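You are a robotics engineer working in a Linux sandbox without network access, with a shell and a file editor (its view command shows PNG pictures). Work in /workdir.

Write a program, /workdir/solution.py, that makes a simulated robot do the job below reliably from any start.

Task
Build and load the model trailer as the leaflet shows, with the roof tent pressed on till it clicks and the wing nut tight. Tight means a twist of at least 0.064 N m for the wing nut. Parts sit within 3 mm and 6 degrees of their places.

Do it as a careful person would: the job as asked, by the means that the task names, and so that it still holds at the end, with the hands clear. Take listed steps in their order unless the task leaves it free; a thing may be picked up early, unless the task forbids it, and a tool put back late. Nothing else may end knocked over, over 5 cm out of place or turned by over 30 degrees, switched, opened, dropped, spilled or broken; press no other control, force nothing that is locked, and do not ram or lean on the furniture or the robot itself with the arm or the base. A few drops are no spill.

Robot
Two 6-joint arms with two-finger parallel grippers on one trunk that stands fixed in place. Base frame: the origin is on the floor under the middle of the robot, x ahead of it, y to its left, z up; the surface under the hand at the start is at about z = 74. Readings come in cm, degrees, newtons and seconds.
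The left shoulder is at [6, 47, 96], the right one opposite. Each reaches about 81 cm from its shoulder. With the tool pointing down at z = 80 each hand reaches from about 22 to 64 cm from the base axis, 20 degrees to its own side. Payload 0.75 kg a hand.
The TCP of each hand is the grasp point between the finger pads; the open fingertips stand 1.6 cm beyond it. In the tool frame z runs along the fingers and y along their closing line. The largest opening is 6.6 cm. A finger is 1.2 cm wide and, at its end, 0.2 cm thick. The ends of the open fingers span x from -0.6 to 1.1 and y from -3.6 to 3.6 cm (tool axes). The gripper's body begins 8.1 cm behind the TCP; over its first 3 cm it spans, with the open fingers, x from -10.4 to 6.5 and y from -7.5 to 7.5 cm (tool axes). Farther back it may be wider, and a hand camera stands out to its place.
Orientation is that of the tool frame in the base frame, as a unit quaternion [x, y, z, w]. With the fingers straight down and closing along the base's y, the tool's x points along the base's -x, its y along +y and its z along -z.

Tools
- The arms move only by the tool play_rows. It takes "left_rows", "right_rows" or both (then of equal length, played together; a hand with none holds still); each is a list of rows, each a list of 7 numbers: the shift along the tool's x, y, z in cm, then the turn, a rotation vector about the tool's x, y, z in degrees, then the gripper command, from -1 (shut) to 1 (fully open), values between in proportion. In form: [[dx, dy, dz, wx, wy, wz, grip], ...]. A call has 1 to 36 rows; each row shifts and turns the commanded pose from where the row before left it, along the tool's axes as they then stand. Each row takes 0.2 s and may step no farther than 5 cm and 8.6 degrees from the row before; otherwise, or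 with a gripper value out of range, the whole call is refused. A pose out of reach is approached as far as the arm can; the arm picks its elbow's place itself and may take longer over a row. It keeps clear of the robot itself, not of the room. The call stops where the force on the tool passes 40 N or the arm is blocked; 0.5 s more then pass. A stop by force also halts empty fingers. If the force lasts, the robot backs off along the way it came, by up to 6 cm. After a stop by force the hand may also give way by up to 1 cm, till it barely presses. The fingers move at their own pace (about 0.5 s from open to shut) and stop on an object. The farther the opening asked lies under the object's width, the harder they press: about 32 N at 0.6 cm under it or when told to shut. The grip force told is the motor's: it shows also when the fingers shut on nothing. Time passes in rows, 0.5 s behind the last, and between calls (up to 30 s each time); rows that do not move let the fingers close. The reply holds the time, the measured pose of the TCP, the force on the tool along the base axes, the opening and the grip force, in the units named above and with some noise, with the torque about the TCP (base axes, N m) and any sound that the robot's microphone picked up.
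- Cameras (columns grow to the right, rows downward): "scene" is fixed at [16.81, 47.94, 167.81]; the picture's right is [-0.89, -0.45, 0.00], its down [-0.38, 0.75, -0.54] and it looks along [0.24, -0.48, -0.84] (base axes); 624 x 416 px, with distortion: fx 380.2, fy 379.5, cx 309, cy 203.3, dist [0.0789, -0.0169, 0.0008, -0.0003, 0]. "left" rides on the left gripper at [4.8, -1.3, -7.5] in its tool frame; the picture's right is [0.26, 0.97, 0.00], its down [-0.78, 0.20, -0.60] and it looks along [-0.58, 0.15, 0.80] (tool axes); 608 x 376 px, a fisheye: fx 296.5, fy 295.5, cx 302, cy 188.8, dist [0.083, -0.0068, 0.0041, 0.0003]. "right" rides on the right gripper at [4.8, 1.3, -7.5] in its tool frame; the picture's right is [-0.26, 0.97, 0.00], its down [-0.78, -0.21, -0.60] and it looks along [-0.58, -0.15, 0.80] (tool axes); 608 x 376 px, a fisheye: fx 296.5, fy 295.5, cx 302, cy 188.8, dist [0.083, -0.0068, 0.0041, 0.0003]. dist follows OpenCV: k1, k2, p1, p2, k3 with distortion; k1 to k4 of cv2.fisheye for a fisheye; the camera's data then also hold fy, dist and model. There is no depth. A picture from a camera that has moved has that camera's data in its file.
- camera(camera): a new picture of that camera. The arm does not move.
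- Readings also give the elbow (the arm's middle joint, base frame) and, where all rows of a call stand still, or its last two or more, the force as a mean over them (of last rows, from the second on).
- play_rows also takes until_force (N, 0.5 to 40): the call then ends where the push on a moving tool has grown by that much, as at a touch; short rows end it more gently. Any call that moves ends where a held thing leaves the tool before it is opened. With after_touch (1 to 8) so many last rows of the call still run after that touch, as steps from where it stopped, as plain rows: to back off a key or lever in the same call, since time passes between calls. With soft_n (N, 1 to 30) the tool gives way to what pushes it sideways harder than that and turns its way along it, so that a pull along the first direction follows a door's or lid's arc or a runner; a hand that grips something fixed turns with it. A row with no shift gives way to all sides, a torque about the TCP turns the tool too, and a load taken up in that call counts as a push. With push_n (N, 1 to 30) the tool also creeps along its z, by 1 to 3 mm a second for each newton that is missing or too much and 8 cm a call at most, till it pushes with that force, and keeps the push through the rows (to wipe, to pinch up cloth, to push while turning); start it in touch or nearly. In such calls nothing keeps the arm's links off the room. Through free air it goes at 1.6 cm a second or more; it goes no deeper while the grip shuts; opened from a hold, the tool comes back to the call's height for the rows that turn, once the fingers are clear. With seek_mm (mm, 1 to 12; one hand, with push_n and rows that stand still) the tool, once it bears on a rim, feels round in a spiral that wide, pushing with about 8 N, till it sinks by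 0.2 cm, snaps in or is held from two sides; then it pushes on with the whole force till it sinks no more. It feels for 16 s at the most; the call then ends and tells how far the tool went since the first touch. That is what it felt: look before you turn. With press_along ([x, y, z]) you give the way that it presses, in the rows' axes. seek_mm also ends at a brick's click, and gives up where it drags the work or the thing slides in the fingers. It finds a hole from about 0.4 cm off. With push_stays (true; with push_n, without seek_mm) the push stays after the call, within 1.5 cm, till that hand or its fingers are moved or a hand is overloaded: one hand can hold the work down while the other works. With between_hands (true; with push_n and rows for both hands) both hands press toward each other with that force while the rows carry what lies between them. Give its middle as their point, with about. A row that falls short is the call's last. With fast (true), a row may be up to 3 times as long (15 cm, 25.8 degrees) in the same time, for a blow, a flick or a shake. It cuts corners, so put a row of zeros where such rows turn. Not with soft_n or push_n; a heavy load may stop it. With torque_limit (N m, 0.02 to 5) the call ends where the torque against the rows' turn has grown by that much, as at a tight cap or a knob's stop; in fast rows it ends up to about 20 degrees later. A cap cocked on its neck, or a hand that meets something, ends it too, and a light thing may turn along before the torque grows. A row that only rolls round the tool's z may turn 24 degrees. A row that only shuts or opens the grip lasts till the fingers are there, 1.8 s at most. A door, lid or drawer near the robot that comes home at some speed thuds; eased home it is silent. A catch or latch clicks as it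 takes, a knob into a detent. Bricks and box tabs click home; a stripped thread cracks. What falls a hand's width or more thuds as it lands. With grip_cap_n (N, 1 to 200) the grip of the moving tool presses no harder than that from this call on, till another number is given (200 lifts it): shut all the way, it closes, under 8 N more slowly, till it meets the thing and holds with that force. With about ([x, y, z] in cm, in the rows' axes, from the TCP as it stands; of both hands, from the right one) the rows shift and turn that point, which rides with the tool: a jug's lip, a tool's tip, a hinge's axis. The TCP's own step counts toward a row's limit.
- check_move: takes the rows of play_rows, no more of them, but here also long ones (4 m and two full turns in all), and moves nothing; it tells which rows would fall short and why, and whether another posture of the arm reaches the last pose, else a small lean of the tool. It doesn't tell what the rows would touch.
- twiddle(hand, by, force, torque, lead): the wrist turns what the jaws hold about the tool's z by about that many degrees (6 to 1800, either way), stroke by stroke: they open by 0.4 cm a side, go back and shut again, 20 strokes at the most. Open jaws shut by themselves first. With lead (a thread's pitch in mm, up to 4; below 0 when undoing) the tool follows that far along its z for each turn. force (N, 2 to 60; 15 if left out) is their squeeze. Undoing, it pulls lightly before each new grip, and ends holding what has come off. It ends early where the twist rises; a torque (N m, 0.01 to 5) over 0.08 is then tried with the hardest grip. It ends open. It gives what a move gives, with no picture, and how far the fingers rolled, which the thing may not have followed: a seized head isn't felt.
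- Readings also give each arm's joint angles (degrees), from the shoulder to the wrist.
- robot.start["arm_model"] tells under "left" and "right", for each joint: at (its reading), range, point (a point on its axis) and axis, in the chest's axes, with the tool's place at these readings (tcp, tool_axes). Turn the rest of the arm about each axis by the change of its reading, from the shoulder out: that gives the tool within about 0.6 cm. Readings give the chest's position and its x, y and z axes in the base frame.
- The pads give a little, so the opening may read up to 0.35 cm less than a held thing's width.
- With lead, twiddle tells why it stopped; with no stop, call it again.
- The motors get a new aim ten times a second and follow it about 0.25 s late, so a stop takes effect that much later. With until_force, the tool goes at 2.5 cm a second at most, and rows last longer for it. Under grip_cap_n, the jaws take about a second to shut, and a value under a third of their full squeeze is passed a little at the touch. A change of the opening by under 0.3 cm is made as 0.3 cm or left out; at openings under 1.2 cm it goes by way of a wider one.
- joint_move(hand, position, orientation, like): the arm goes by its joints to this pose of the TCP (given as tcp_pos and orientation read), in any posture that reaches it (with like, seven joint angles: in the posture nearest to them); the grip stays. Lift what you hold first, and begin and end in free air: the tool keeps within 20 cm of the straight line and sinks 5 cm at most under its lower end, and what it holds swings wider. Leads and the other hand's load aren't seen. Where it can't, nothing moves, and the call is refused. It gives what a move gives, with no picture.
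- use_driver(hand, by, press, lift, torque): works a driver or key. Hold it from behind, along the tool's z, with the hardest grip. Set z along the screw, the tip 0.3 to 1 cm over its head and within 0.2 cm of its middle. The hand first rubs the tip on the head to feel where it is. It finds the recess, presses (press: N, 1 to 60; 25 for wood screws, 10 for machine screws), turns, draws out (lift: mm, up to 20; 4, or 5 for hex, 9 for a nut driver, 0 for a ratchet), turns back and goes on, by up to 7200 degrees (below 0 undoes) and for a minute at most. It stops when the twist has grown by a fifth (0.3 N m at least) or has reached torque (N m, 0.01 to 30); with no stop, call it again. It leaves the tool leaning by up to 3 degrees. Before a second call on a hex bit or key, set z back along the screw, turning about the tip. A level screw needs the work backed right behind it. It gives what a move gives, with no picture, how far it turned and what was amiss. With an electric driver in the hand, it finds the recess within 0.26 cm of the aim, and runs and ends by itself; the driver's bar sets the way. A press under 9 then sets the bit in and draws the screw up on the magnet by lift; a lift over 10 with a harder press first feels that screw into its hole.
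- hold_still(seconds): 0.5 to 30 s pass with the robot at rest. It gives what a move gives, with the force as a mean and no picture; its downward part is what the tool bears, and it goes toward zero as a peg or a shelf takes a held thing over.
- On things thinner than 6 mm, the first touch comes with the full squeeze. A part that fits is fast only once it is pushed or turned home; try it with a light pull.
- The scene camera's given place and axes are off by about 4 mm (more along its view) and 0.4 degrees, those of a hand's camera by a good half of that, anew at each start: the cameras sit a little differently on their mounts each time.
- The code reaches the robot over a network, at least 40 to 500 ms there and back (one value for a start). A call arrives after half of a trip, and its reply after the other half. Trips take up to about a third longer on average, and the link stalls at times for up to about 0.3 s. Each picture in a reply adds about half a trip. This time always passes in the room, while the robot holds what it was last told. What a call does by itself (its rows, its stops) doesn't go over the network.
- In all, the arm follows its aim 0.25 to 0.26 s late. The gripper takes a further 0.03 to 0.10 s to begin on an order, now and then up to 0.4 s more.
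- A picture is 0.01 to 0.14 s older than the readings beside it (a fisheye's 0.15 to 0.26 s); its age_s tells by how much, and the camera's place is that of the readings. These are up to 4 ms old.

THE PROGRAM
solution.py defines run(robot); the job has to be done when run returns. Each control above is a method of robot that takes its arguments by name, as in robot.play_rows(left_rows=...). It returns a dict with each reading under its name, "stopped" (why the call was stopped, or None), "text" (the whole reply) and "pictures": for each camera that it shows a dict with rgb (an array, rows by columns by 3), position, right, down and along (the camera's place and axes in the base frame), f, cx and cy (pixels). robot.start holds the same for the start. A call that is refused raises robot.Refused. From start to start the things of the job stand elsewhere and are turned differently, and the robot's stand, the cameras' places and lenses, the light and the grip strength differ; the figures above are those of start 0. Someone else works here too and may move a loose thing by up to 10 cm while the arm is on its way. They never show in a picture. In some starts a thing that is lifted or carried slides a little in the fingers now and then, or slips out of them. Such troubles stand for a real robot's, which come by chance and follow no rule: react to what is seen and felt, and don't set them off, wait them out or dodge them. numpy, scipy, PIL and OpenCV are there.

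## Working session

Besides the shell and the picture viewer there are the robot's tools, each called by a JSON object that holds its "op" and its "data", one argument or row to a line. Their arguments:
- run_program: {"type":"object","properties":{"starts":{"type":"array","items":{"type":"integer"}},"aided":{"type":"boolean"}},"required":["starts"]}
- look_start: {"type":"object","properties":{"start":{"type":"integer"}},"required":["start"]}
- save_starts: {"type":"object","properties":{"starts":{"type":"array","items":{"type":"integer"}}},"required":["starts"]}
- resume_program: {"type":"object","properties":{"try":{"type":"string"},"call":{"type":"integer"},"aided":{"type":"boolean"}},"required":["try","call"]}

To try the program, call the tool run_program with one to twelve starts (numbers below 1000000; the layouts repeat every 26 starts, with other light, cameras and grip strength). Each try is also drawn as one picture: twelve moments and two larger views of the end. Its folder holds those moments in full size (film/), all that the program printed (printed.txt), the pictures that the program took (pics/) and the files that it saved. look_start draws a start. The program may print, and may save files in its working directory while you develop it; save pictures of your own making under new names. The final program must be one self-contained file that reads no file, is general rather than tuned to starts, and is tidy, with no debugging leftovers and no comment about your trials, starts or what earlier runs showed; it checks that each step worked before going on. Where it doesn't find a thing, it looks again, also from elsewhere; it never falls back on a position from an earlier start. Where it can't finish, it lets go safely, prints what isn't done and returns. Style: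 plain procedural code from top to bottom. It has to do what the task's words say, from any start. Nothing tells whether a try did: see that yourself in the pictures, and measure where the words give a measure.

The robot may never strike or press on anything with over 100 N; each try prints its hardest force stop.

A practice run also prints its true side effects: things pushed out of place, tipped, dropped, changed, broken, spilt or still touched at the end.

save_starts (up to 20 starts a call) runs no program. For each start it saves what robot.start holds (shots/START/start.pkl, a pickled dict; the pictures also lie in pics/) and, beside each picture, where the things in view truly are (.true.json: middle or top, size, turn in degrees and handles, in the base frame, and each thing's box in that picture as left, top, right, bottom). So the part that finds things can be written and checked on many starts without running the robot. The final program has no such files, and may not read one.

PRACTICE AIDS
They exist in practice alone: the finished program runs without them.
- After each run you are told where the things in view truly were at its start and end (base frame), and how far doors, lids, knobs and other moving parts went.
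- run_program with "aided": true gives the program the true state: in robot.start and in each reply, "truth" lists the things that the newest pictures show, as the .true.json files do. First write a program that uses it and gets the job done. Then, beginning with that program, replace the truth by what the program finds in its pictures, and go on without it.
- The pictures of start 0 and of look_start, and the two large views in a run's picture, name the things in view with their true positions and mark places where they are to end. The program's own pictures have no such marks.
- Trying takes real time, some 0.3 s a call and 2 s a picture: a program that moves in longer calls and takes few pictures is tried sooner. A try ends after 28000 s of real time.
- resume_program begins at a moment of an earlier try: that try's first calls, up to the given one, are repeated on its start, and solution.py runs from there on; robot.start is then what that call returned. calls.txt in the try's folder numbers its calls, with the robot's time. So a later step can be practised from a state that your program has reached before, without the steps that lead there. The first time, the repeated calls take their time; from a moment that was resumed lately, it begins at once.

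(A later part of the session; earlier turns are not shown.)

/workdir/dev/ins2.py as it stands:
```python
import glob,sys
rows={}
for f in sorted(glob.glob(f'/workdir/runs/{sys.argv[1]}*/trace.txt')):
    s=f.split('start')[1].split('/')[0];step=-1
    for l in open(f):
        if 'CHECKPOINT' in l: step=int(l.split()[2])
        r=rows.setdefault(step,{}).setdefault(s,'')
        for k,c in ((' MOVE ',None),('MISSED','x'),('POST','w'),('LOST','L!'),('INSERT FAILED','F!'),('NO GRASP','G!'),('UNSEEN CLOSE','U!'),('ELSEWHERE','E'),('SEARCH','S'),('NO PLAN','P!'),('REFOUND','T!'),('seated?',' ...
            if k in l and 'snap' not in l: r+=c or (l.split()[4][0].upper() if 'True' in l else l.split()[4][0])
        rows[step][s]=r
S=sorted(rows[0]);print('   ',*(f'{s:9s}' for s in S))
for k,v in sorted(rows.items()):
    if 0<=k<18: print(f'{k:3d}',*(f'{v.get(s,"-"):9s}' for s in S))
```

{"op": "run_program", "data": {
  "starts": [140,141,142,143,144,145,146,147,148,149,150,151]
}}

```text
start 140: the program ran to its end; ended at 1870 s after 1002 calls; force stops 0; side effects: none; picture: runs/026_start140/film.png
truly, at the start (base frame, cm): model water tank middle [57.0, 35.2, 76.8], turned -90.0 degrees; model cool box middle [66.6, 25.5, 75.7], turned 134.0 degrees; model tool chest middle [57.0, 20.4, 76.4], turned -90.0 degrees; model gas bottle middle [49.0, 23.2, 77.1], turned -90.0 degrees; model fuel can middle [49.9, 38.4, 77.1], turned -15.0 degrees; model mudguard middle [43.2, 39.9, 75.6], turned 60.0 degrees; long side panel middle [33.5, 9.2, 77.0], turned -90.0 degrees; short end panel middle [38.0, -29.3, 77.0], turned -90.0 degrees; rack hoop middle [47.8, -27.3, 79.8], turned -90.0 degrees; model fuel can middle [28.5, 42.0,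 74.8], turned 41.0 degrees; model mudguard middle [31.2, 30.2, 75.6], turned 23.0 degrees; long side panel middle [33.5, -11.8, 77.0], turned -90.0 degrees; short end panel middle [33.0, -29.3, 77.0], turned -90.0 degrees; rack hoop middle [43.0, -27.3, 79.8], turned -90.0 degrees; roof rack middle [56.5, -30.8, 77.6], turned -90.0 degrees; trailer spare wheel middle [40.5, 22.7, 76.1], turned -90.0 degrees
truly, at the end (base frame, cm): model water tank middle [46.3, -3.8, 83.0], turned -90.0 degrees; model cool box middle [46.4, -9.4, 82.8], turned 92.0 degrees; model tool chest middle [46.5, -15.0, 82.6], turned -90.0 degrees; model gas bottle middle [46.3, 5.5, 82.7], turned -180.0 degrees; model fuel can middle [49.0, 3.2, 82.7], turned 90.0 degrees; model mudguard middle [38.3, -10.5, 80.4], turned -90.0 degrees; long side panel middle [40.8, -9.5, 81.9], turned -90.0 degrees; short end panel middle [46.3, 0.0, 81.9], turned -179.0 degrees; rack hoop middle [46.3, 0.0, 84.7], turned 0.0 degrees; model fuel can middle [43.6, 3.2, 82.7], turned -89.0 degrees; long side panel middle [52.0, -9.4, 81.9], turned 90.0 degrees; short end panel middle [46.5, -18.8, 81.9], turned 180.0 degrees; rack hoop middle [46.4, -18.8, 84.7], turned -180.0 degrees; roof rack middle [46.4, -9.4, 90.2], turned -90.0 degrees; trailer spare wheel middle [46.3, -14.6, 90.1], turned 90.0 degrees; wing nut middle [46.3, -14.6, 92.1], turned -174.0 degrees
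began 15:30:12
The trailer is built: the tent clicked and the wing nut is tight.
ended 16:20:32 calls 1002 real 3020 in robot 2643 cpu 218

start 141: the program ran to its end; ended at 2024 s after 1075 calls; force stops 0; side effects: none; picture: runs/026_start141/film.png
truly, at the start (base frame, cm): model water tank middle [66.0, 25.5, 75.9], turned 97.0 degrees; model cool box middle [65.0, 17.1, 76.2], turned -135.0 degrees; model tool chest middle [57.0, 10.4, 76.4], turned -90.0 degrees; model gas bottle middle [26.9, 24.0, 75.1], turned 92.0 degrees; model fuel can middle [37.5, 27.4, 77.1], turned 78.0 degrees; model mudguard middle [41.5, 22.7, 76.0], turned -90.0 degrees; long side panel middle [33.5, -0.8, 77.0], turned -90.0 degrees; short end panel middle [38.0, -39.3, 77.0], turned -90.0 degrees; rack hoop middle [47.8, -37.3, 79.8], turned -90.0 degrees; model fuel can middle [49.0, 18.9, 77.1], turned -90.0 degrees; model mudguard middle [30.7, 30.6, 75.6], turned 120.0 degrees; long side panel middle [33.5, -21.8, 77.0], turned -90.0 degrees; short end panel middle [33.0, -39.3, 77.0], turned -90.0 degrees; rack hoop middle [43.0, -37.3, 79.8], turned -90.0 degrees; roof rack middle [56.5, -40.8, 77.6], turned -90.0 degrees; trailer spare wheel middle [40.5, 12.7, 76.1], turned -90.0 degrees
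truly, at the end (base frame, cm): model water tank middle [50.7, -11.7, 83.0], turned 90.0 degrees; model cool box middle [50.7, -17.3, 82.8], turned 90.0 degrees; model tool chest middle [50.7, -22.8, 82.6], turned 90.0 degrees; model gas bottle middle [50.6, -2.3, 82.7], turned -104.0 degrees; model fuel can middle [47.9, -4.6, 82.7], turned -90.0 degrees; model mudguard middle [58.6, -18.3, 80.4], turned -90.0 degrees; long side panel middle [45.0, -17.3, 81.9], turned -90.0 degrees; short end panel middle [50.7, -7.9, 81.9], turned -179.0 degrees; rack hoop middle [50.7, -7.9, 84.7], turned 0.0 degrees; model mudguard middle [42.6, -18.3, 80.4], turned 90.0 degrees; long side panel middle [56.2, -17.3, 81.9], turned 90.0 degrees; short end panel middle [50.7, -26.6, 81.9], turned 180.0 degrees; rack hoop middle [50.6, -26.7, 84.7], turned 0.0 degrees; roof rack middle [50.7, -17.3, 90.2], turned -90.0 degrees; trailer spare wheel middle [50.6, -22.5, 90.1], turned 151.0 degrees; wing nut middle [50.6, -22.5, 92.1], turned -10.0 degrees
began 15:31:24
The trailer is built: the tent clicked and the wing nut is tight.
ended 16:23:36 calls 1075 real 3132 in robot 2740 cpu 219

start 142: the program ran to its end; ended at 1789 s after 973 calls; force stops 1, the hardest at 40 N; side effects: none; picture: runs/026_start142/film.png
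truly, at the start (base frame, cm): model water tank middle [57.0, 35.2, 76.8], turned -90.0 degrees; model cool box middle [66.8, 30.3, 75.7], turned 173.0 degrees; model tool chest middle [57.0, 20.4, 76.4], turned -90.0 degrees; model gas bottle middle [49.0, 23.2, 77.1], turned -90.0 degrees; model fuel can middle [26.4, 36.2, 74.8], turned 125.0 degrees; model mudguard middle [31.5, 29.9, 75.6], turned 179.0 degrees; long side panel middle [33.5, 9.2, 77.0], turned -90.0 degrees; short end panel middle [38.0, -29.3, 77.0], turned -90.0 degrees; rack hoop middle [47.8, -27.3, 79.8], turned -90.0 degrees; model fuel can middle [35.5, 22.8, 77.1], turned 95.0 degrees; model mudguard middle [34.6, 40.8, 75.6], turned 81.0 degrees; long side panel middle [33.5, -11.8, 77.0], turned -90.0 degrees; short end panel middle [33.0, -29.3, 77.0], turned -90.0 degrees; rack hoop middle [43.0, -27.3, 79.8], turned -90.0 degrees; roof rack middle [56.5, -30.8, 77.6], turned -90.0 degrees; trailer spare wheel middle [40.5, 22.7, 76.1], turned -90.0 degrees
truly, at the end (base frame, cm): model water tank middle [46.1, -3.9, 83.0], turned 91.0 degrees; model cool box middle [46.1, -9.5, 82.8], turned 89.0 degrees; model tool chest middle [46.1, -15.0, 82.6], turned 89.0 degrees; model gas bottle middle [46.2, 5.4, 82.7], turned 0.0 degrees; model fuel can middle [43.6, 3.3, 82.7], turned -91.0 degrees; model mudguard middle [54.1, -10.5, 80.4], turned -91.0 degrees; long side panel middle [40.5, -9.4, 81.9], turned -91.0 degrees; short end panel middle [46.2, -0.1, 81.9], turned 180.0 degrees; rack hoop middle [46.2, -0.1, 84.7], turned 179.0 degrees; model fuel can middle [48.9, 3.2, 82.7], turned 89.0 degrees; model mudguard middle [38.1, -10.4, 80.4], turned -90.0 degrees;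 long side panel middle [51.7, -9.5, 81.9], turned 89.0 degrees; short end panel middle [46.0, -18.9, 81.9], turned 179.0 degrees; rack hoop middle [45.9, -18.9, 84.7], turned 179.0 degrees; roof rack middle [46.0, -9.5, 90.2], turned -91.0 degrees; trailer spare wheel middle [45.9, -14.7, 90.1], turned 115.0 degrees
began 15:30:11
The trailer is built: the tent clicked and the wing nut is tight.
ended 16:19:46 calls 973 real 2975 in robot 2575 cpu 222

start 143: the program ran to its end; ended at 1618 s after 987 calls; force stops 0; side effects: none; picture: runs/026_start143/film.png
truly, at the start (base frame, cm): model water tank middle [57.0, 35.2, 76.8], turned -90.0 degrees; model cool box middle [66.7, 28.3, 75.7], turned -151.0 degrees; model tool chest middle [57.0, 20.4, 76.4], turned -90.0 degrees; model gas bottle middle [44.6, 40.6, 76.2], turned -83.0 degrees; model fuel can middle [49.0, 35.7, 77.1], turned -90.0 degrees; model mudguard middle [39.8, 41.8, 75.6], turned 82.0 degrees; long side panel middle [33.5, 9.2, 77.0], turned -90.0 degrees; short end panel middle [38.0, -29.3, 77.0], turned -90.0 degrees; rack hoop middle [47.8, -27.3, 79.8], turned -90.0 degrees; model fuel can middle [49.0, 28.9, 77.1], turned -90.0 degrees; model mudguard middle [29.4, 36.2, 75.6], turned -79.0 degrees; long side panel middle [33.5, -11.8, 77.0], turned -90.0 degrees; short end panel middle [33.0, -29.3, 77.0], turned -90.0 degrees; rack hoop middle [43.0, -27.3, 79.8], turned -90.0 degrees; roof rack middle [56.5, -30.8, 77.6], turned -90.0 degrees; trailer spare wheel middle [40.5, 22.7, 76.1], turned -90.0 degrees
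truly, at the end (base frame, cm): model water tank middle [46.2, -3.8, 83.0], turned 91.0 degrees; model cool box middle [46.2, -9.3, 82.8], turned 90.0 degrees; model tool chest middle [46.3, -14.9, 82.6], turned -90.0 degrees; model gas bottle middle [46.1, 5.6, 82.7], turned -172.0 degrees; model fuel can middle [43.4, 3.4, 82.7], turned 90.0 degrees; model mudguard middle [38.1, -10.4, 80.4], turned -90.0 degrees; long side panel middle [40.6, -9.4, 81.9], turned -89.0 degrees; short end panel middle [46.1, 0.0, 81.9], turned -180.0 degrees; rack hoop middle [46.1, 0.0, 84.7], turned 0.0 degrees; model fuel can middle [48.7, 3.4, 82.7], turned -90.0 degrees; model mudguard middle [54.2, -10.2, 80.4], turned -89.0 degrees; long side panel middle [51.8, -9.3, 81.9], turned 91.0 degrees; short end panel middle [46.3, -18.7, 81.9], turned -180.0 degrees; rack hoop middle [46.3, -18.7, 84.7], turned -180.0 degrees; roof rack middle [46.3, -9.4, 90.2], turned -90.0 degrees; trailer spare wheel middle [46.3, -14.6, 90.1], turned 153.0 degrees
began 15:31:26
Not done: nut
ended 16:15:45 calls 987 real 2660 in robot 2256 cpu 220

start 144: the program ran to its end; ended at 1760 s after 972 calls; force stops 0; side effects: none; picture: runs/026_start144/film.png
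truly, at the start (base frame, cm): model water tank middle [57.0, 30.2, 76.8], turned -90.0 degrees; model cool box middle [64.6, 25.5, 76.3], turned 123.0 degrees; model tool chest middle [57.0, 15.4, 76.4], turned -90.0 degrees; model gas bottle middle [49.0, 18.2, 77.1], turned -90.0 degrees; model fuel can middle [29.6, 36.0, 76.7], turned 89.0 degrees; model mudguard middle [41.5, 27.7, 76.0], turned -90.0 degrees; long side panel middle [33.5, 4.2, 77.0], turned -90.0 degrees; short end panel middle [38.0, -34.3, 77.0], turned -90.0 degrees; rack hoop middle [47.8, -32.3, 79.8], turned -90.0 degrees; model fuel can middle [48.8, 36.8, 76.2], turned 178.0 degrees; model mudguard middle [34.5, 27.7, 76.0], turned -90.0 degrees; long side panel middle [33.5, -16.8, 77.0], turned -90.0 degrees; short end panel middle [33.0, -34.3, 77.0], turned -90.0 degrees; rack hoop middle [43.0, -32.3, 79.8], turned -90.0 degrees; roof rack middle [56.5, -35.8, 77.6], turned -90.0 degrees; trailer spare wheel middle [40.5, 17.7, 76.1], turned -90.0 degrees
truly, at the end (base frame, cm): model water tank middle [46.4, -8.6, 83.0], turned -89.0 degrees; model cool box middle [46.5, -14.2, 82.8], turned 91.0 degrees; model tool chest middle [46.5, -19.8, 82.6], turned -89.0 degrees; model gas bottle middle [46.1, 0.8, 82.7], turned 136.0 degrees; model fuel can middle [43.5, -1.6, 82.7], turned -88.0 degrees; model mudguard middle [54.4, -15.2, 80.4], turned -89.0 degrees; long side panel middle [40.8, -14.4, 81.9], turned -89.0 degrees; short end panel middle [46.3, -4.8, 81.9], turned 1.0 degrees; rack hoop middle [46.3, -4.8, 84.7], turned -180.0 degrees; model fuel can middle [49.0, -1.6, 82.7], turned -90.0 degrees; model mudguard middle [38.4, -15.4, 80.4], turned 91.0 degrees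; long side panel middle [52.0, -14.2, 81.9], turned 91.0 degrees; short end panel middle [46.5, -23.6, 81.9], turned -179.0 degrees; rack hoop middle [46.5, -23.6, 84.7], turned 1.0 degrees; roof rack middle [46.4, -14.3, 90.2], turned -90.0 degrees; trailer spare wheel middle [46.4, -19.5, 90.1], turned 90.0 degrees
began 15:30:07
The trailer is built: the tent clicked and the wing nut is tight.
ended 16:18:10 calls 972 real 2883 in robot 2513 cpu 212

start 145: the program ran to its end; ended at 2219 s after 1284 calls; force stops 0; side effects: none; picture: runs/026_start145/film.png
truly, at the start (base frame, cm): model water tank middle [74.7, 34.2, 76.4], turned -9.0 degrees; model cool box middle [67.0, 27.7, 76.6], turned -90.0 degrees; model tool chest middle [67.0, 20.4, 76.4], turned -90.0 degrees; model gas bottle middle [59.0, 23.2, 77.1], turned -90.0 degrees; model fuel can middle [59.2, 42.1, 76.2], turned 127.0 degrees; model mudguard middle [51.5, 32.7, 76.0], turned -90.0 degrees; long side panel middle [43.5, 9.2, 77.0], turned -90.0 degrees; short end panel middle [48.0, -29.3, 77.0], turned -90.0 degrees; rack hoop middle [57.8, -27.3, 79.8], turned -90.0 degrees; model fuel can middle [45.0, 24.6, 77.1], turned 80.0 degrees; model mudguard middle [43.6, 34.4, 76.0], turned -81.0 degrees; long side panel middle [43.5, -11.8, 77.0], turned -90.0 degrees; short end panel middle [43.0, -29.3, 77.0], turned -90.0 degrees; rack hoop middle [53.0, -27.3, 79.8], turned -90.0 degrees; roof rack middle [66.5, -30.8, 77.6], turned -90.0 degrees; trailer spare wheel middle [50.5, 22.7, 76.1], turned -90.0 degrees
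truly, at the end (base frame, cm): model water tank middle [55.8, -4.4, 83.0], turned -107.0 degrees; model cool box middle [54.1, -9.8, 82.8], turned -107.0 degrees; model tool chest middle [52.7, -15.2, 82.6], turned 73.0 degrees; model gas bottle middle [59.2, 4.6, 82.9], turned -105.0 degrees; model fuel can middle [56.5, 2.7, 82.8], turned 73.0 degrees; model mudguard middle [61.5, -13.1, 80.4], turned -107.0 degrees; long side panel middle [48.8, -8.2, 81.9], turned -107.0 degrees; short end panel middle [56.8, -0.8, 81.9], turned 163.0 degrees; rack hoop middle [51.5, -18.8, 84.7], turned -17.0 degrees; model fuel can middle [66.8, -0.4, 75.7], turned -109.0 degrees; model mudguard middle [46.3, -8.5, 80.4], turned -107.0 degrees; long side panel middle [59.6, -11.4, 81.9], turned -107.0 degrees; short end panel middle [51.5, -18.8, 81.9], turned 163.0 degrees; rack hoop middle [56.9, -0.8, 84.7], turned 163.0 degrees; roof rack middle [54.1, -9.8, 90.2], turned -107.0 degrees; trailer spare wheel middle [52.7, -14.7, 90.1], turned -178.0 degrees
began 15:31:27
Not done: nut
ended 16:38:07 calls 1284 real 4001 in robot 3557 cpu 261

start 146: the program ran to its end; ended at 3057 s after 1663 calls; force stops 0; side effects: none; picture: runs/026_start146/film.png
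truly, at the start (base frame, cm): model water tank middle [71.3, 20.8, 75.9], turned -179.0 degrees; model cool box middle [68.6, 29.8, 76.4], turned -119.0 degrees; model fuel can middle [54.0, 30.7, 77.1], turned -90.0 degrees; model mudguard middle [47.7, 35.5, 75.6], turned -51.0 degrees; long side panel middle [38.5, 4.2, 77.0], turned -90.0 degrees; short end panel middle [43.0, -34.3, 77.0], turned -90.0 degrees; rack hoop middle [52.8, -32.3, 79.8], turned -90.0 degrees; model fuel can middle [54.0, 23.9, 77.1], turned -90.0 degrees; model mudguard middle [39.5, 27.7, 76.0], turned -90.0 degrees; long side panel middle [38.5, -16.8, 77.0], turned -90.0 degrees; short end panel middle [38.0, -34.3, 77.0], turned -90.0 degrees; rack hoop middle [48.0, -32.3, 79.8], turned -90.0 degrees; roof rack middle [61.5, -35.8, 77.6], turned -90.0 degrees; trailer spare wheel middle [32.9, 27.3, 75.8], turned 21.0 degrees; wing nut middle [34.8, 15.5, 75.7], turned -57.0 degrees; model roof tent middle [44.0, -45.7, 76.1], turned 120.0 degrees
truly, at the end (base frame, cm): model water tank middle [51.4, -8.8, 83.0], turned -89.0 degrees; model cool box middle [51.6, -14.2, 82.8], turned -89.0 degrees; model tool chest middle [51.6, -19.9, 82.7], turned -89.0 degrees; model gas bottle middle [51.1, 0.7, 82.7], turned -104.0 degrees; model fuel can middle [48.5, -1.7, 82.7], turned 93.0 degrees; model mudguard middle [43.5, -15.5, 80.4], turned -89.0 degrees; long side panel middle [45.9, -14.4, 81.9], turned -89.0 degrees; short end panel middle [51.3, -4.9, 81.9], turned -179.0 degrees; rack hoop middle [51.3, -4.6, 84.7], turned 1.0 degrees; model fuel can middle [53.9, -1.6, 82.7], turned -90.0 degrees; model mudguard middle [59.5, -15.1, 80.4], turned 91.0 degrees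; long side panel middle [57.1, -14.1, 81.9], turned -89.0 degrees; short end panel middle [51.7, -23.7, 81.9], turned 1.0 degrees; rack hoop middle [51.7, -23.7, 84.7], turned 1.0 degrees; roof rack middle [51.2, -12.2, 88.3], turned -91.0 degrees; trailer spare wheel middle [50.3, -17.2, 87.7], turned 113.0 degrees
began 15:30:13
Not done: tent, nut
ended 16:51:52 calls 1663 real 4899 in robot 4395 cpu 352

start 147: the program ran to its end; ended at 2002 s after 1023 calls; force stops 0; side effects: none; picture: runs/026_start147/film.png
truly, at the start (base frame, cm): model water tank middle [57.0, 35.2, 76.8], turned -90.0 degrees; model cool box middle [57.0, 27.7, 76.6], turned -90.0 degrees; model tool chest middle [57.0, 20.4, 76.4], turned -90.0 degrees; model gas bottle middle [49.1, 36.7, 77.1], turned 173.0 degrees; model fuel can middle [41.1, 35.5, 77.1], turned -180.0 degrees; model mudguard middle [46.6, 41.7, 75.1], turned -175.0 degrees; long side panel middle [33.5, 9.2, 77.0], turned -90.0 degrees; short end panel middle [38.0, -29.3, 77.0], turned -90.0 degrees; rack hoop middle [47.8, -27.3, 79.8], turned -90.0 degrees; model fuel can middle [49.0, 28.9, 77.1], turned -90.0 degrees; model mudguard middle [28.4, 36.9, 75.5], turned -96.0 degrees; long side panel middle [33.5, -11.8, 77.0], turned -90.0 degrees; short end panel middle [33.0, -29.3, 77.0], turned -90.0 degrees; rack hoop middle [43.0, -27.3, 79.8], turned -90.0 degrees; roof rack middle [56.5, -30.8, 77.6], turned -90.0 degrees; trailer spare wheel middle [40.5, 22.7, 76.1], turned -90.0 degrees
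truly, at the end (base frame, cm): model water tank middle [45.9, -3.6, 83.0], turned 90.0 degrees; model cool box middle [45.9, -9.0, 82.8], turned 90.0 degrees; model tool chest middle [45.9, -14.7, 82.6], turned -90.0 degrees; model gas bottle middle [45.9, 5.8, 82.7], turned -125.0 degrees; model fuel can middle [43.2, 3.6, 82.7], turned -90.0 degrees; model mudguard middle [53.8, -10.1, 80.4], turned 90.0 degrees; long side panel middle [40.2, -9.2, 81.9], turned -90.0 degrees; short end panel middle [45.9, 0.3, 81.9], turned 180.0 degrees; rack hoop middle [45.9, 0.3, 84.7], turned 180.0 degrees; model fuel can middle [48.6, 3.5, 82.7], turned -90.0 degrees; model mudguard middle [37.9, -10.1, 80.4], turned 90.0 degrees; long side panel middle [51.4, -9.1, 81.9], turned -90.0 degrees; short end panel middle [45.8, -18.5, 81.9], turned -180.0 degrees; rack hoop middle [45.8, -18.5, 84.7], turned 180.0 degrees; roof rack middle [45.8, -9.1, 90.2], turned -91.0 degrees; trailer spare wheel middle [45.8, -14.4, 90.1], turned 135.0 degrees
began 15:31:28
The trailer is built: the tent clicked and the wing nut is tight.
ended 16:24:10 calls 1023 real 3162 in robot 2762 cpu 227

start 148: the program ran to its end; ended at 2371 s after 1365 calls; force stops 0; side effects: none; picture: runs/026_start148/film.png
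truly, at the start (base frame, cm): model water tank middle [62.0, 25.2, 76.8], turned -90.0 degrees; model cool box middle [71.8, 20.8, 75.7], turned 152.0 degrees; model tool chest middle [62.0, 10.4, 76.4], turned -90.0 degrees; model gas bottle middle [45.6, 32.0, 76.2], turned -44.0 degrees; model fuel can middle [51.6, 29.1, 77.1], turned 42.0 degrees; model mudguard middle [46.5, 22.7, 76.0], turned -90.0 degrees; long side panel middle [38.5, -0.8, 77.0], turned -90.0 degrees; short end panel middle [43.0, -39.3, 77.0], turned -90.0 degrees; rack hoop middle [52.8, -37.3, 79.8], turned -90.0 degrees; model fuel can middle [54.0, 18.9, 77.1], turned -90.0 degrees; model mudguard middle [36.7, 21.7, 75.6], turned 156.0 degrees; long side panel middle [38.5, -21.8, 77.0], turned -90.0 degrees; short end panel middle [38.0, -39.3, 77.0], turned -90.0 degrees; rack hoop middle [48.0, -37.3, 79.8], turned -90.0 degrees; roof rack middle [61.5, -40.8, 77.6], turned -90.0 degrees; trailer spare wheel middle [45.5, 12.7, 76.1], turned -90.0 degrees
truly, at the end (base frame, cm): model water tank middle [51.1, -13.5, 83.0], turned -89.0 degrees; model cool box middle [51.3, -19.0, 82.8], turned -89.0 degrees; model tool chest middle [51.3, -24.6, 82.6], turned 91.0 degrees; model gas bottle middle [51.0, -4.1, 82.7], turned 166.0 degrees; model fuel can middle [48.4, -6.4, 82.7], turned -89.0 degrees; long side panel middle [45.6, -19.1, 81.9], turned -89.0 degrees; short end panel middle [51.1, -9.6, 81.9], turned 1.0 degrees; rack hoop middle [51.1, -9.7, 84.7], turned -179.0 degrees; model fuel can middle [53.8, -6.3, 82.7], turned -89.0 degrees; model mudguard middle [43.2, -20.2, 80.4], turned -89.0 degrees; long side panel middle [56.8, -19.0, 81.9], turned -89.0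 degrees; short end panel middle [51.4, -28.4, 81.9], turned -179.0 degrees; rack hoop middle [51.3, -28.5, 84.7], turned 1.0 degrees; roof rack middle [51.2, -19.1, 90.2], turned -89.0 degrees; trailer spare wheel middle [51.3, -24.2, 90.1], turned 91.0 degrees; wing nut middle [51.3, -24.3, 92.1], turned -59.0 degrees
began 15:32:29
The trailer is built: the tent clicked and the wing nut is tight.
ended 16:36:15 calls 1365 real 3826 in robot 3386 cpu 260

start 149: the program ran to its end; ended at 2055 s after 1148 calls; force stops 0; side effects: none; picture: runs/026_start149/film.png
truly, at the start (base frame, cm): model water tank middle [57.0, 25.2, 76.8], turned -90.0 degrees; model cool box middle [66.7, 19.8, 75.7], turned 134.0 degrees; model tool chest middle [57.0, 10.4, 76.4], turned -90.0 degrees; model gas bottle middle [49.0, 13.2, 77.1], turned -90.0 degrees; model fuel can middle [39.6, 31.3, 76.2], turned -174.0 degrees; model mudguard middle [49.3, 31.2, 75.6], turned 71.0 degrees; long side panel middle [33.5, -0.8, 77.0], turned -90.0 degrees; short end panel middle [38.0, -39.3, 77.0], turned -90.0 degrees; rack hoop middle [47.8, -37.3, 79.8], turned -90.0 degrees; model fuel can middle [42.0, 26.2, 77.1], turned 83.0 degrees; model mudguard middle [34.1, 27.7, 75.6], turned 96.0 degrees; long side panel middle [33.5, -21.8, 77.0], turned -90.0 degrees; short end panel middle [33.0, -39.3, 77.0], turned -90.0 degrees; rack hoop middle [43.0, -37.3, 79.8], turned -90.0 degrees; roof rack middle [56.5, -40.8, 77.6], turned -90.0 degrees; trailer spare wheel middle [40.5, 12.7, 76.1], turned -90.0 degrees
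truly, at the end (base frame, cm): model water tank middle [50.5, -11.6, 83.0], turned 90.0 degrees; model cool box middle [50.5, -17.3, 82.8], turned 90.0 degrees; model tool chest middle [50.6, -22.8, 82.6], turned 90.0 degrees; model gas bottle middle [50.6, -2.4, 82.7], turned 180.0 degrees; model fuel can middle [47.9, -4.6, 82.7], turned -91.0 degrees; long side panel middle [45.0, -17.3, 81.9], turned -90.0 degrees; short end panel middle [50.5, -7.9, 81.9], turned 0.0 degrees; rack hoop middle [50.6, -7.8, 84.7], turned 180.0 degrees; model fuel can middle [53.3, -4.6, 82.7], turned -92.0 degrees; model mudguard middle [42.5, -18.3, 80.4], turned 90.0 degrees; long side panel middle [56.2, -17.3, 81.9], turned -90.0 degrees; short end panel middle [50.5, -26.7, 81.9], turned 180.0 degrees; rack hoop middle [50.5, -26.6, 84.7], turned 0.0 degrees; roof rack middle [50.6, -17.2, 90.2], turned -90.0 degrees; trailer spare wheel middle [50.5, -22.4, 90.1], turned 149.0 degrees; wing nut middle [50.5, -22.4, 92.1], turned -9.0 degrees
began 15:32:30
The trailer is built: the tent clicked and the wing nut is tight.
ended 16:27:08 calls 1148 real 3278 in robot 2853 cpu 239

start 150: the program ran to its end; ended at 2582 s after 1300 calls; force stops 0; side effects: none; picture: runs/026_start150/film.png
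truly, at the start (base frame, cm): model water tank middle [69.8, 34.7, 76.5], turned -87.0 degrees; model cool box middle [69.4, 21.6, 76.2], turned -173.0 degrees; model tool chest middle [62.0, 20.4, 76.4], turned -90.0 degrees; model gas bottle middle [54.0, 23.2, 77.1], turned -90.0 degrees; model fuel can middle [51.1, 36.5, 77.1], turned 118.0 degrees; model mudguard middle [46.5, 32.7, 76.0], turned -90.0 degrees; long side panel middle [38.5, 9.2, 77.0], turned -90.0 degrees; short end panel middle [43.0, -29.3, 77.0], turned -90.0 degrees; rack hoop middle [52.8, -27.3, 79.8], turned -90.0 degrees; model fuel can middle [54.0, 28.9, 77.1], turned -90.0 degrees; model mudguard middle [37.4, 38.6, 75.6], turned -142.0 degrees; long side panel middle [38.5, -11.8, 77.0], turned -90.0 degrees; short end panel middle [38.0, -29.3, 77.0], turned -90.0 degrees; rack hoop middle [48.0, -27.3, 79.8], turned -90.0 degrees; roof rack middle [61.5, -30.8, 77.6], turned -90.0 degrees; trailer spare wheel middle [45.5, 22.7, 76.1], turned -90.0 degrees
truly, at the end (base frame, cm): model water tank middle [49.6, -3.7, 83.0], turned -92.0 degrees; model cool box middle [49.4, -9.2, 82.8], turned 89.0 degrees; model tool chest middle [49.4, -14.8, 82.6], turned 89.0 degrees; model gas bottle middle [49.8, 5.6, 82.7], turned -151.0 degrees; model fuel can middle [47.0, 3.5, 82.7], turned -90.0 degrees; model mudguard middle [57.5, -10.5, 80.4], turned -91.0 degrees; long side panel middle [43.9, -9.1, 81.9], turned -91.0 degrees; short end panel middle [49.7, 0.1, 81.9], turned 179.0 degrees; rack hoop middle [49.2, -18.7, 84.7], turned 179.0 degrees; model fuel can middle [52.4, 3.4, 82.7], turned -90.0 degrees; model mudguard middle [41.5, -10.1, 80.4], turned 89.0 degrees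; long side panel middle [55.1, -9.4, 81.9], turned -91.0 degrees; short end panel middle [49.3, -18.7, 81.9], turned 179.0 degrees; rack hoop middle [49.7, 0.1, 84.7], turned -1.0 degrees; roof rack middle [49.5, -9.3, 90.2], turned -92.0 degrees; trailer spare wheel middle [49.3, -14.5, 90.1], turned 132.0 degrees
began 15:32:30
The trailer is built: the tent clicked and the wing nut is tight.
ended 16:39:04 calls 1300 real 3995 in robot 3553 cpu 265

start 151: the program ran to its end; ended at 2248 s after 1055 calls; force stops 0; side effects: none; picture: runs/026_start151/film.png
truly, at the start (base frame, cm): model water tank middle [57.0, 35.2, 76.8], turned -90.0 degrees; model cool box middle [64.9, 24.9, 76.2], turned 86.0 degrees; model tool chest middle [64.3, 16.3, 76.0], turned -6.0 degrees; model gas bottle middle [34.9, 28.4, 77.1], turned 146.0 degrees; model fuel can middle [48.1, 43.0, 74.8], turned -141.0 degrees; model mudguard middle [41.5, 32.7, 76.0], turned -90.0 degrees; long side panel middle [33.5, 9.2, 77.0], turned -90.0 degrees; short end panel middle [38.0, -29.3, 77.0], turned -90.0 degrees; rack hoop middle [47.8, -27.3, 79.8], turned -90.0 degrees; model fuel can middle [40.4, 41.7, 76.2], turned -32.0 degrees; model mudguard middle [31.4, 39.4, 75.6], turned 147.0 degrees; long side panel middle [33.5, -11.8, 77.0], turned -90.0 degrees; short end panel middle [33.0, -29.3, 77.0], turned -90.0 degrees; rack hoop middle [43.0, -27.3, 79.8], turned -90.0 degrees; roof rack middle [56.5, -30.8, 77.6], turned -90.0 degrees; trailer spare wheel middle [40.5, 22.7, 76.1], turned -90.0 degrees
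truly, at the end (base frame, cm): model water tank middle [46.3, -3.7, 83.0], turned 91.0 degrees; model cool box middle [46.3, -9.2, 82.8], turned -90.0 degrees; model tool chest middle [46.3, -14.8, 82.6], turned -90.0 degrees; model gas bottle middle [46.3, 5.7, 82.7], turned 86.0 degrees; model fuel can middle [49.0, 3.4, 82.7], turned 90.0 degrees; model mudguard middle [54.3, -10.4, 80.4], turned -90.0 degrees; long side panel middle [40.7, -9.3, 81.9], turned -90.0 degrees; short end panel middle [46.3, 0.1, 81.9], turned -180.0 degrees; rack hoop middle [46.4, 0.1, 84.7], turned 0.0 degrees; model fuel can middle [43.6, 3.5, 82.7], turned 90.0 degrees; model mudguard middle [38.2, -10.2, 80.4], turned -90.0 degrees; long side panel middle [51.9, -9.4, 81.9], turned 90.0 degrees; short end panel middle [46.3, -18.7, 81.9], turned 180.0 degrees; rack hoop middle [46.2, -18.7, 84.7], turned 180.0 degrees; roof rack middle [46.3, -9.3, 90.2], turned -91.0 degrees; trailer spare wheel middle [46.2, -14.5, 90.1], turned 90.0 degrees
began 15:32:25
The trailer is built: the tent clicked and the wing nut is tight.
ended 16:28:21 calls 1055 real 3356 in robot 2939 cpu 231
```

```bash
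cd /workdir; ls; ls runs | tail -15; wc -l src/*; cd dev; python3 ins2.py 026 2>&1 | head -150
```

```text
build.py
dev
lay.py
pics
runs
shots
solution.py
src
start0
v
025_start137
025_start138
025_start139
026_start140
026_start141
026_start142
026_start143
026_start144
026_start145
026_start146
026_start147
026_start148
026_start149
026_start150
026_start151
   127 src/10_geometry.py
    94 src/20_shapes.py
   170 src/25_models.py
   179 src/30_vision.py
   167 src/40_arms.py
   127 src/45_space.py
   133 src/50_sight.py
   390 src/55_find.py
   276 src/60_plan.py
   356 src/70_hands.py
   219 src/75_insert.py
   246 src/80_steps.py
    77 src/90_job.py
  2561 total
    140       141       142       143       144       145       146       147       148       149       150       151      
  0 ddlRxwx?  lR?       ddlR?     ddlRxwx?  ddlU!SlR? ddlR?     ddlRxw?   ddlR?     ddlRxw?   lR?       ddlR?     ddlR?    
  1 L?        lR?       L?        Lxwx?     lR?       ddlR?     lRxw?     lR?       lR?       lR?       LU!SL?R?  L?       
  2 LU!SL?    lSlR?     L?        L?        lR?       llR?      lR?       Lxwx?     lR?       lRxw?     L?        L?       
  3 L?        lR?       lR?       lR?       lRxwx?    lG!lR?    lR?       lR?       lSlR?     lR?       LxwxF!LxwxxF!Lxw? lR?      
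  4 lR?       lRxw???   lU!SlRU!R? lRxw??    lR?       lRxw?     lR??      lR?       lR????R?? lG!lRxw?  lR?       llRxw?   
  5 Lxwx?     lR?       Lxwx?     L?        L?        L?        Lxw?      L?        lR?       lR?       L?        L?       
  6 lL?       L?        lLxw?     L?        L?        L?        L?        L?        lR?       L?        L?        L?       
  7 L?        lLxw?     L?        L?        L?        L??       Lxwxxxw?  Lxw?      Lxwxxxw?  Lxw?      L?        L?       
  8 Rw?       Rw??Rw??Rw? Rw?       Rw?       Rw?       Rwx?      Rw?       Rw?       Rwxxxwx?  Rwxxxwx?  Rwxxxw?   Rw?      
  9 Rw?       Rwx?      Rwx?      Rwx?      Rw?       Rw?       Rwx?      Rw?       Rwx?      Rwxxxw?   Rw?       Rw?      
 10 Rwx?      Rwx?      Rw?       Rwx?      Rwxx?     ddRwx?    Rwxx?     Rw?       Rwxxxw?   Rw?       Rwxx?     Rw?      
 11 Rw?       Rwxx?     Rwxx?     Rw?       Rwx?      Rw?       Rwxxxw?   Rwxx?     Rw?       Rwx?      Rwx?      Rwx?     
 12 Rw?       Rwx?      Rwx?      Rw?       Rw?       Rw?       Rwxxxwxxxx? Rw?       Rw?       Rwxxxwxxx? Rwxx?     Rwx?     
 13 Rwxx?     Rwx?      Rw?       Rwxxxw?   Rwx?      RU!Rw?    Rwx?      Rw?       Rw?       Rwx?      Rwxxxw?   Rwxxxwxx?
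 14 Rw?       Rw?       Rw?       Rw?       Rwx?      ddnddRG!Rw? Rwxxxw?   Rwxxxw?   Rwxxxwx?  Rw?       Rwx?      Rwxxxw?  
 15 lR?       R?        lRxw?     lRxw?     lR?       lRG!Rxwxxxwxx? lRxwxxxwxxxxxxw???Rxwx?? lRxwx?    lRxwxxxwxx? Rxw?      lRxwx?    lR?      
 16 R?        R?        Rn?       Rn?       R?        Rn?       R?RF!RSSSSSSSrrrG!rrrr R?        R?        R?        Rxwn?     R?       
 17 lRn?      lRn?      lRn?      lR??????  lRn?      lRT!xwxxxwxxxxxxwxxF!P! -         lRn?      lRn?      lRn?      lR????Rn? lRn?     
```

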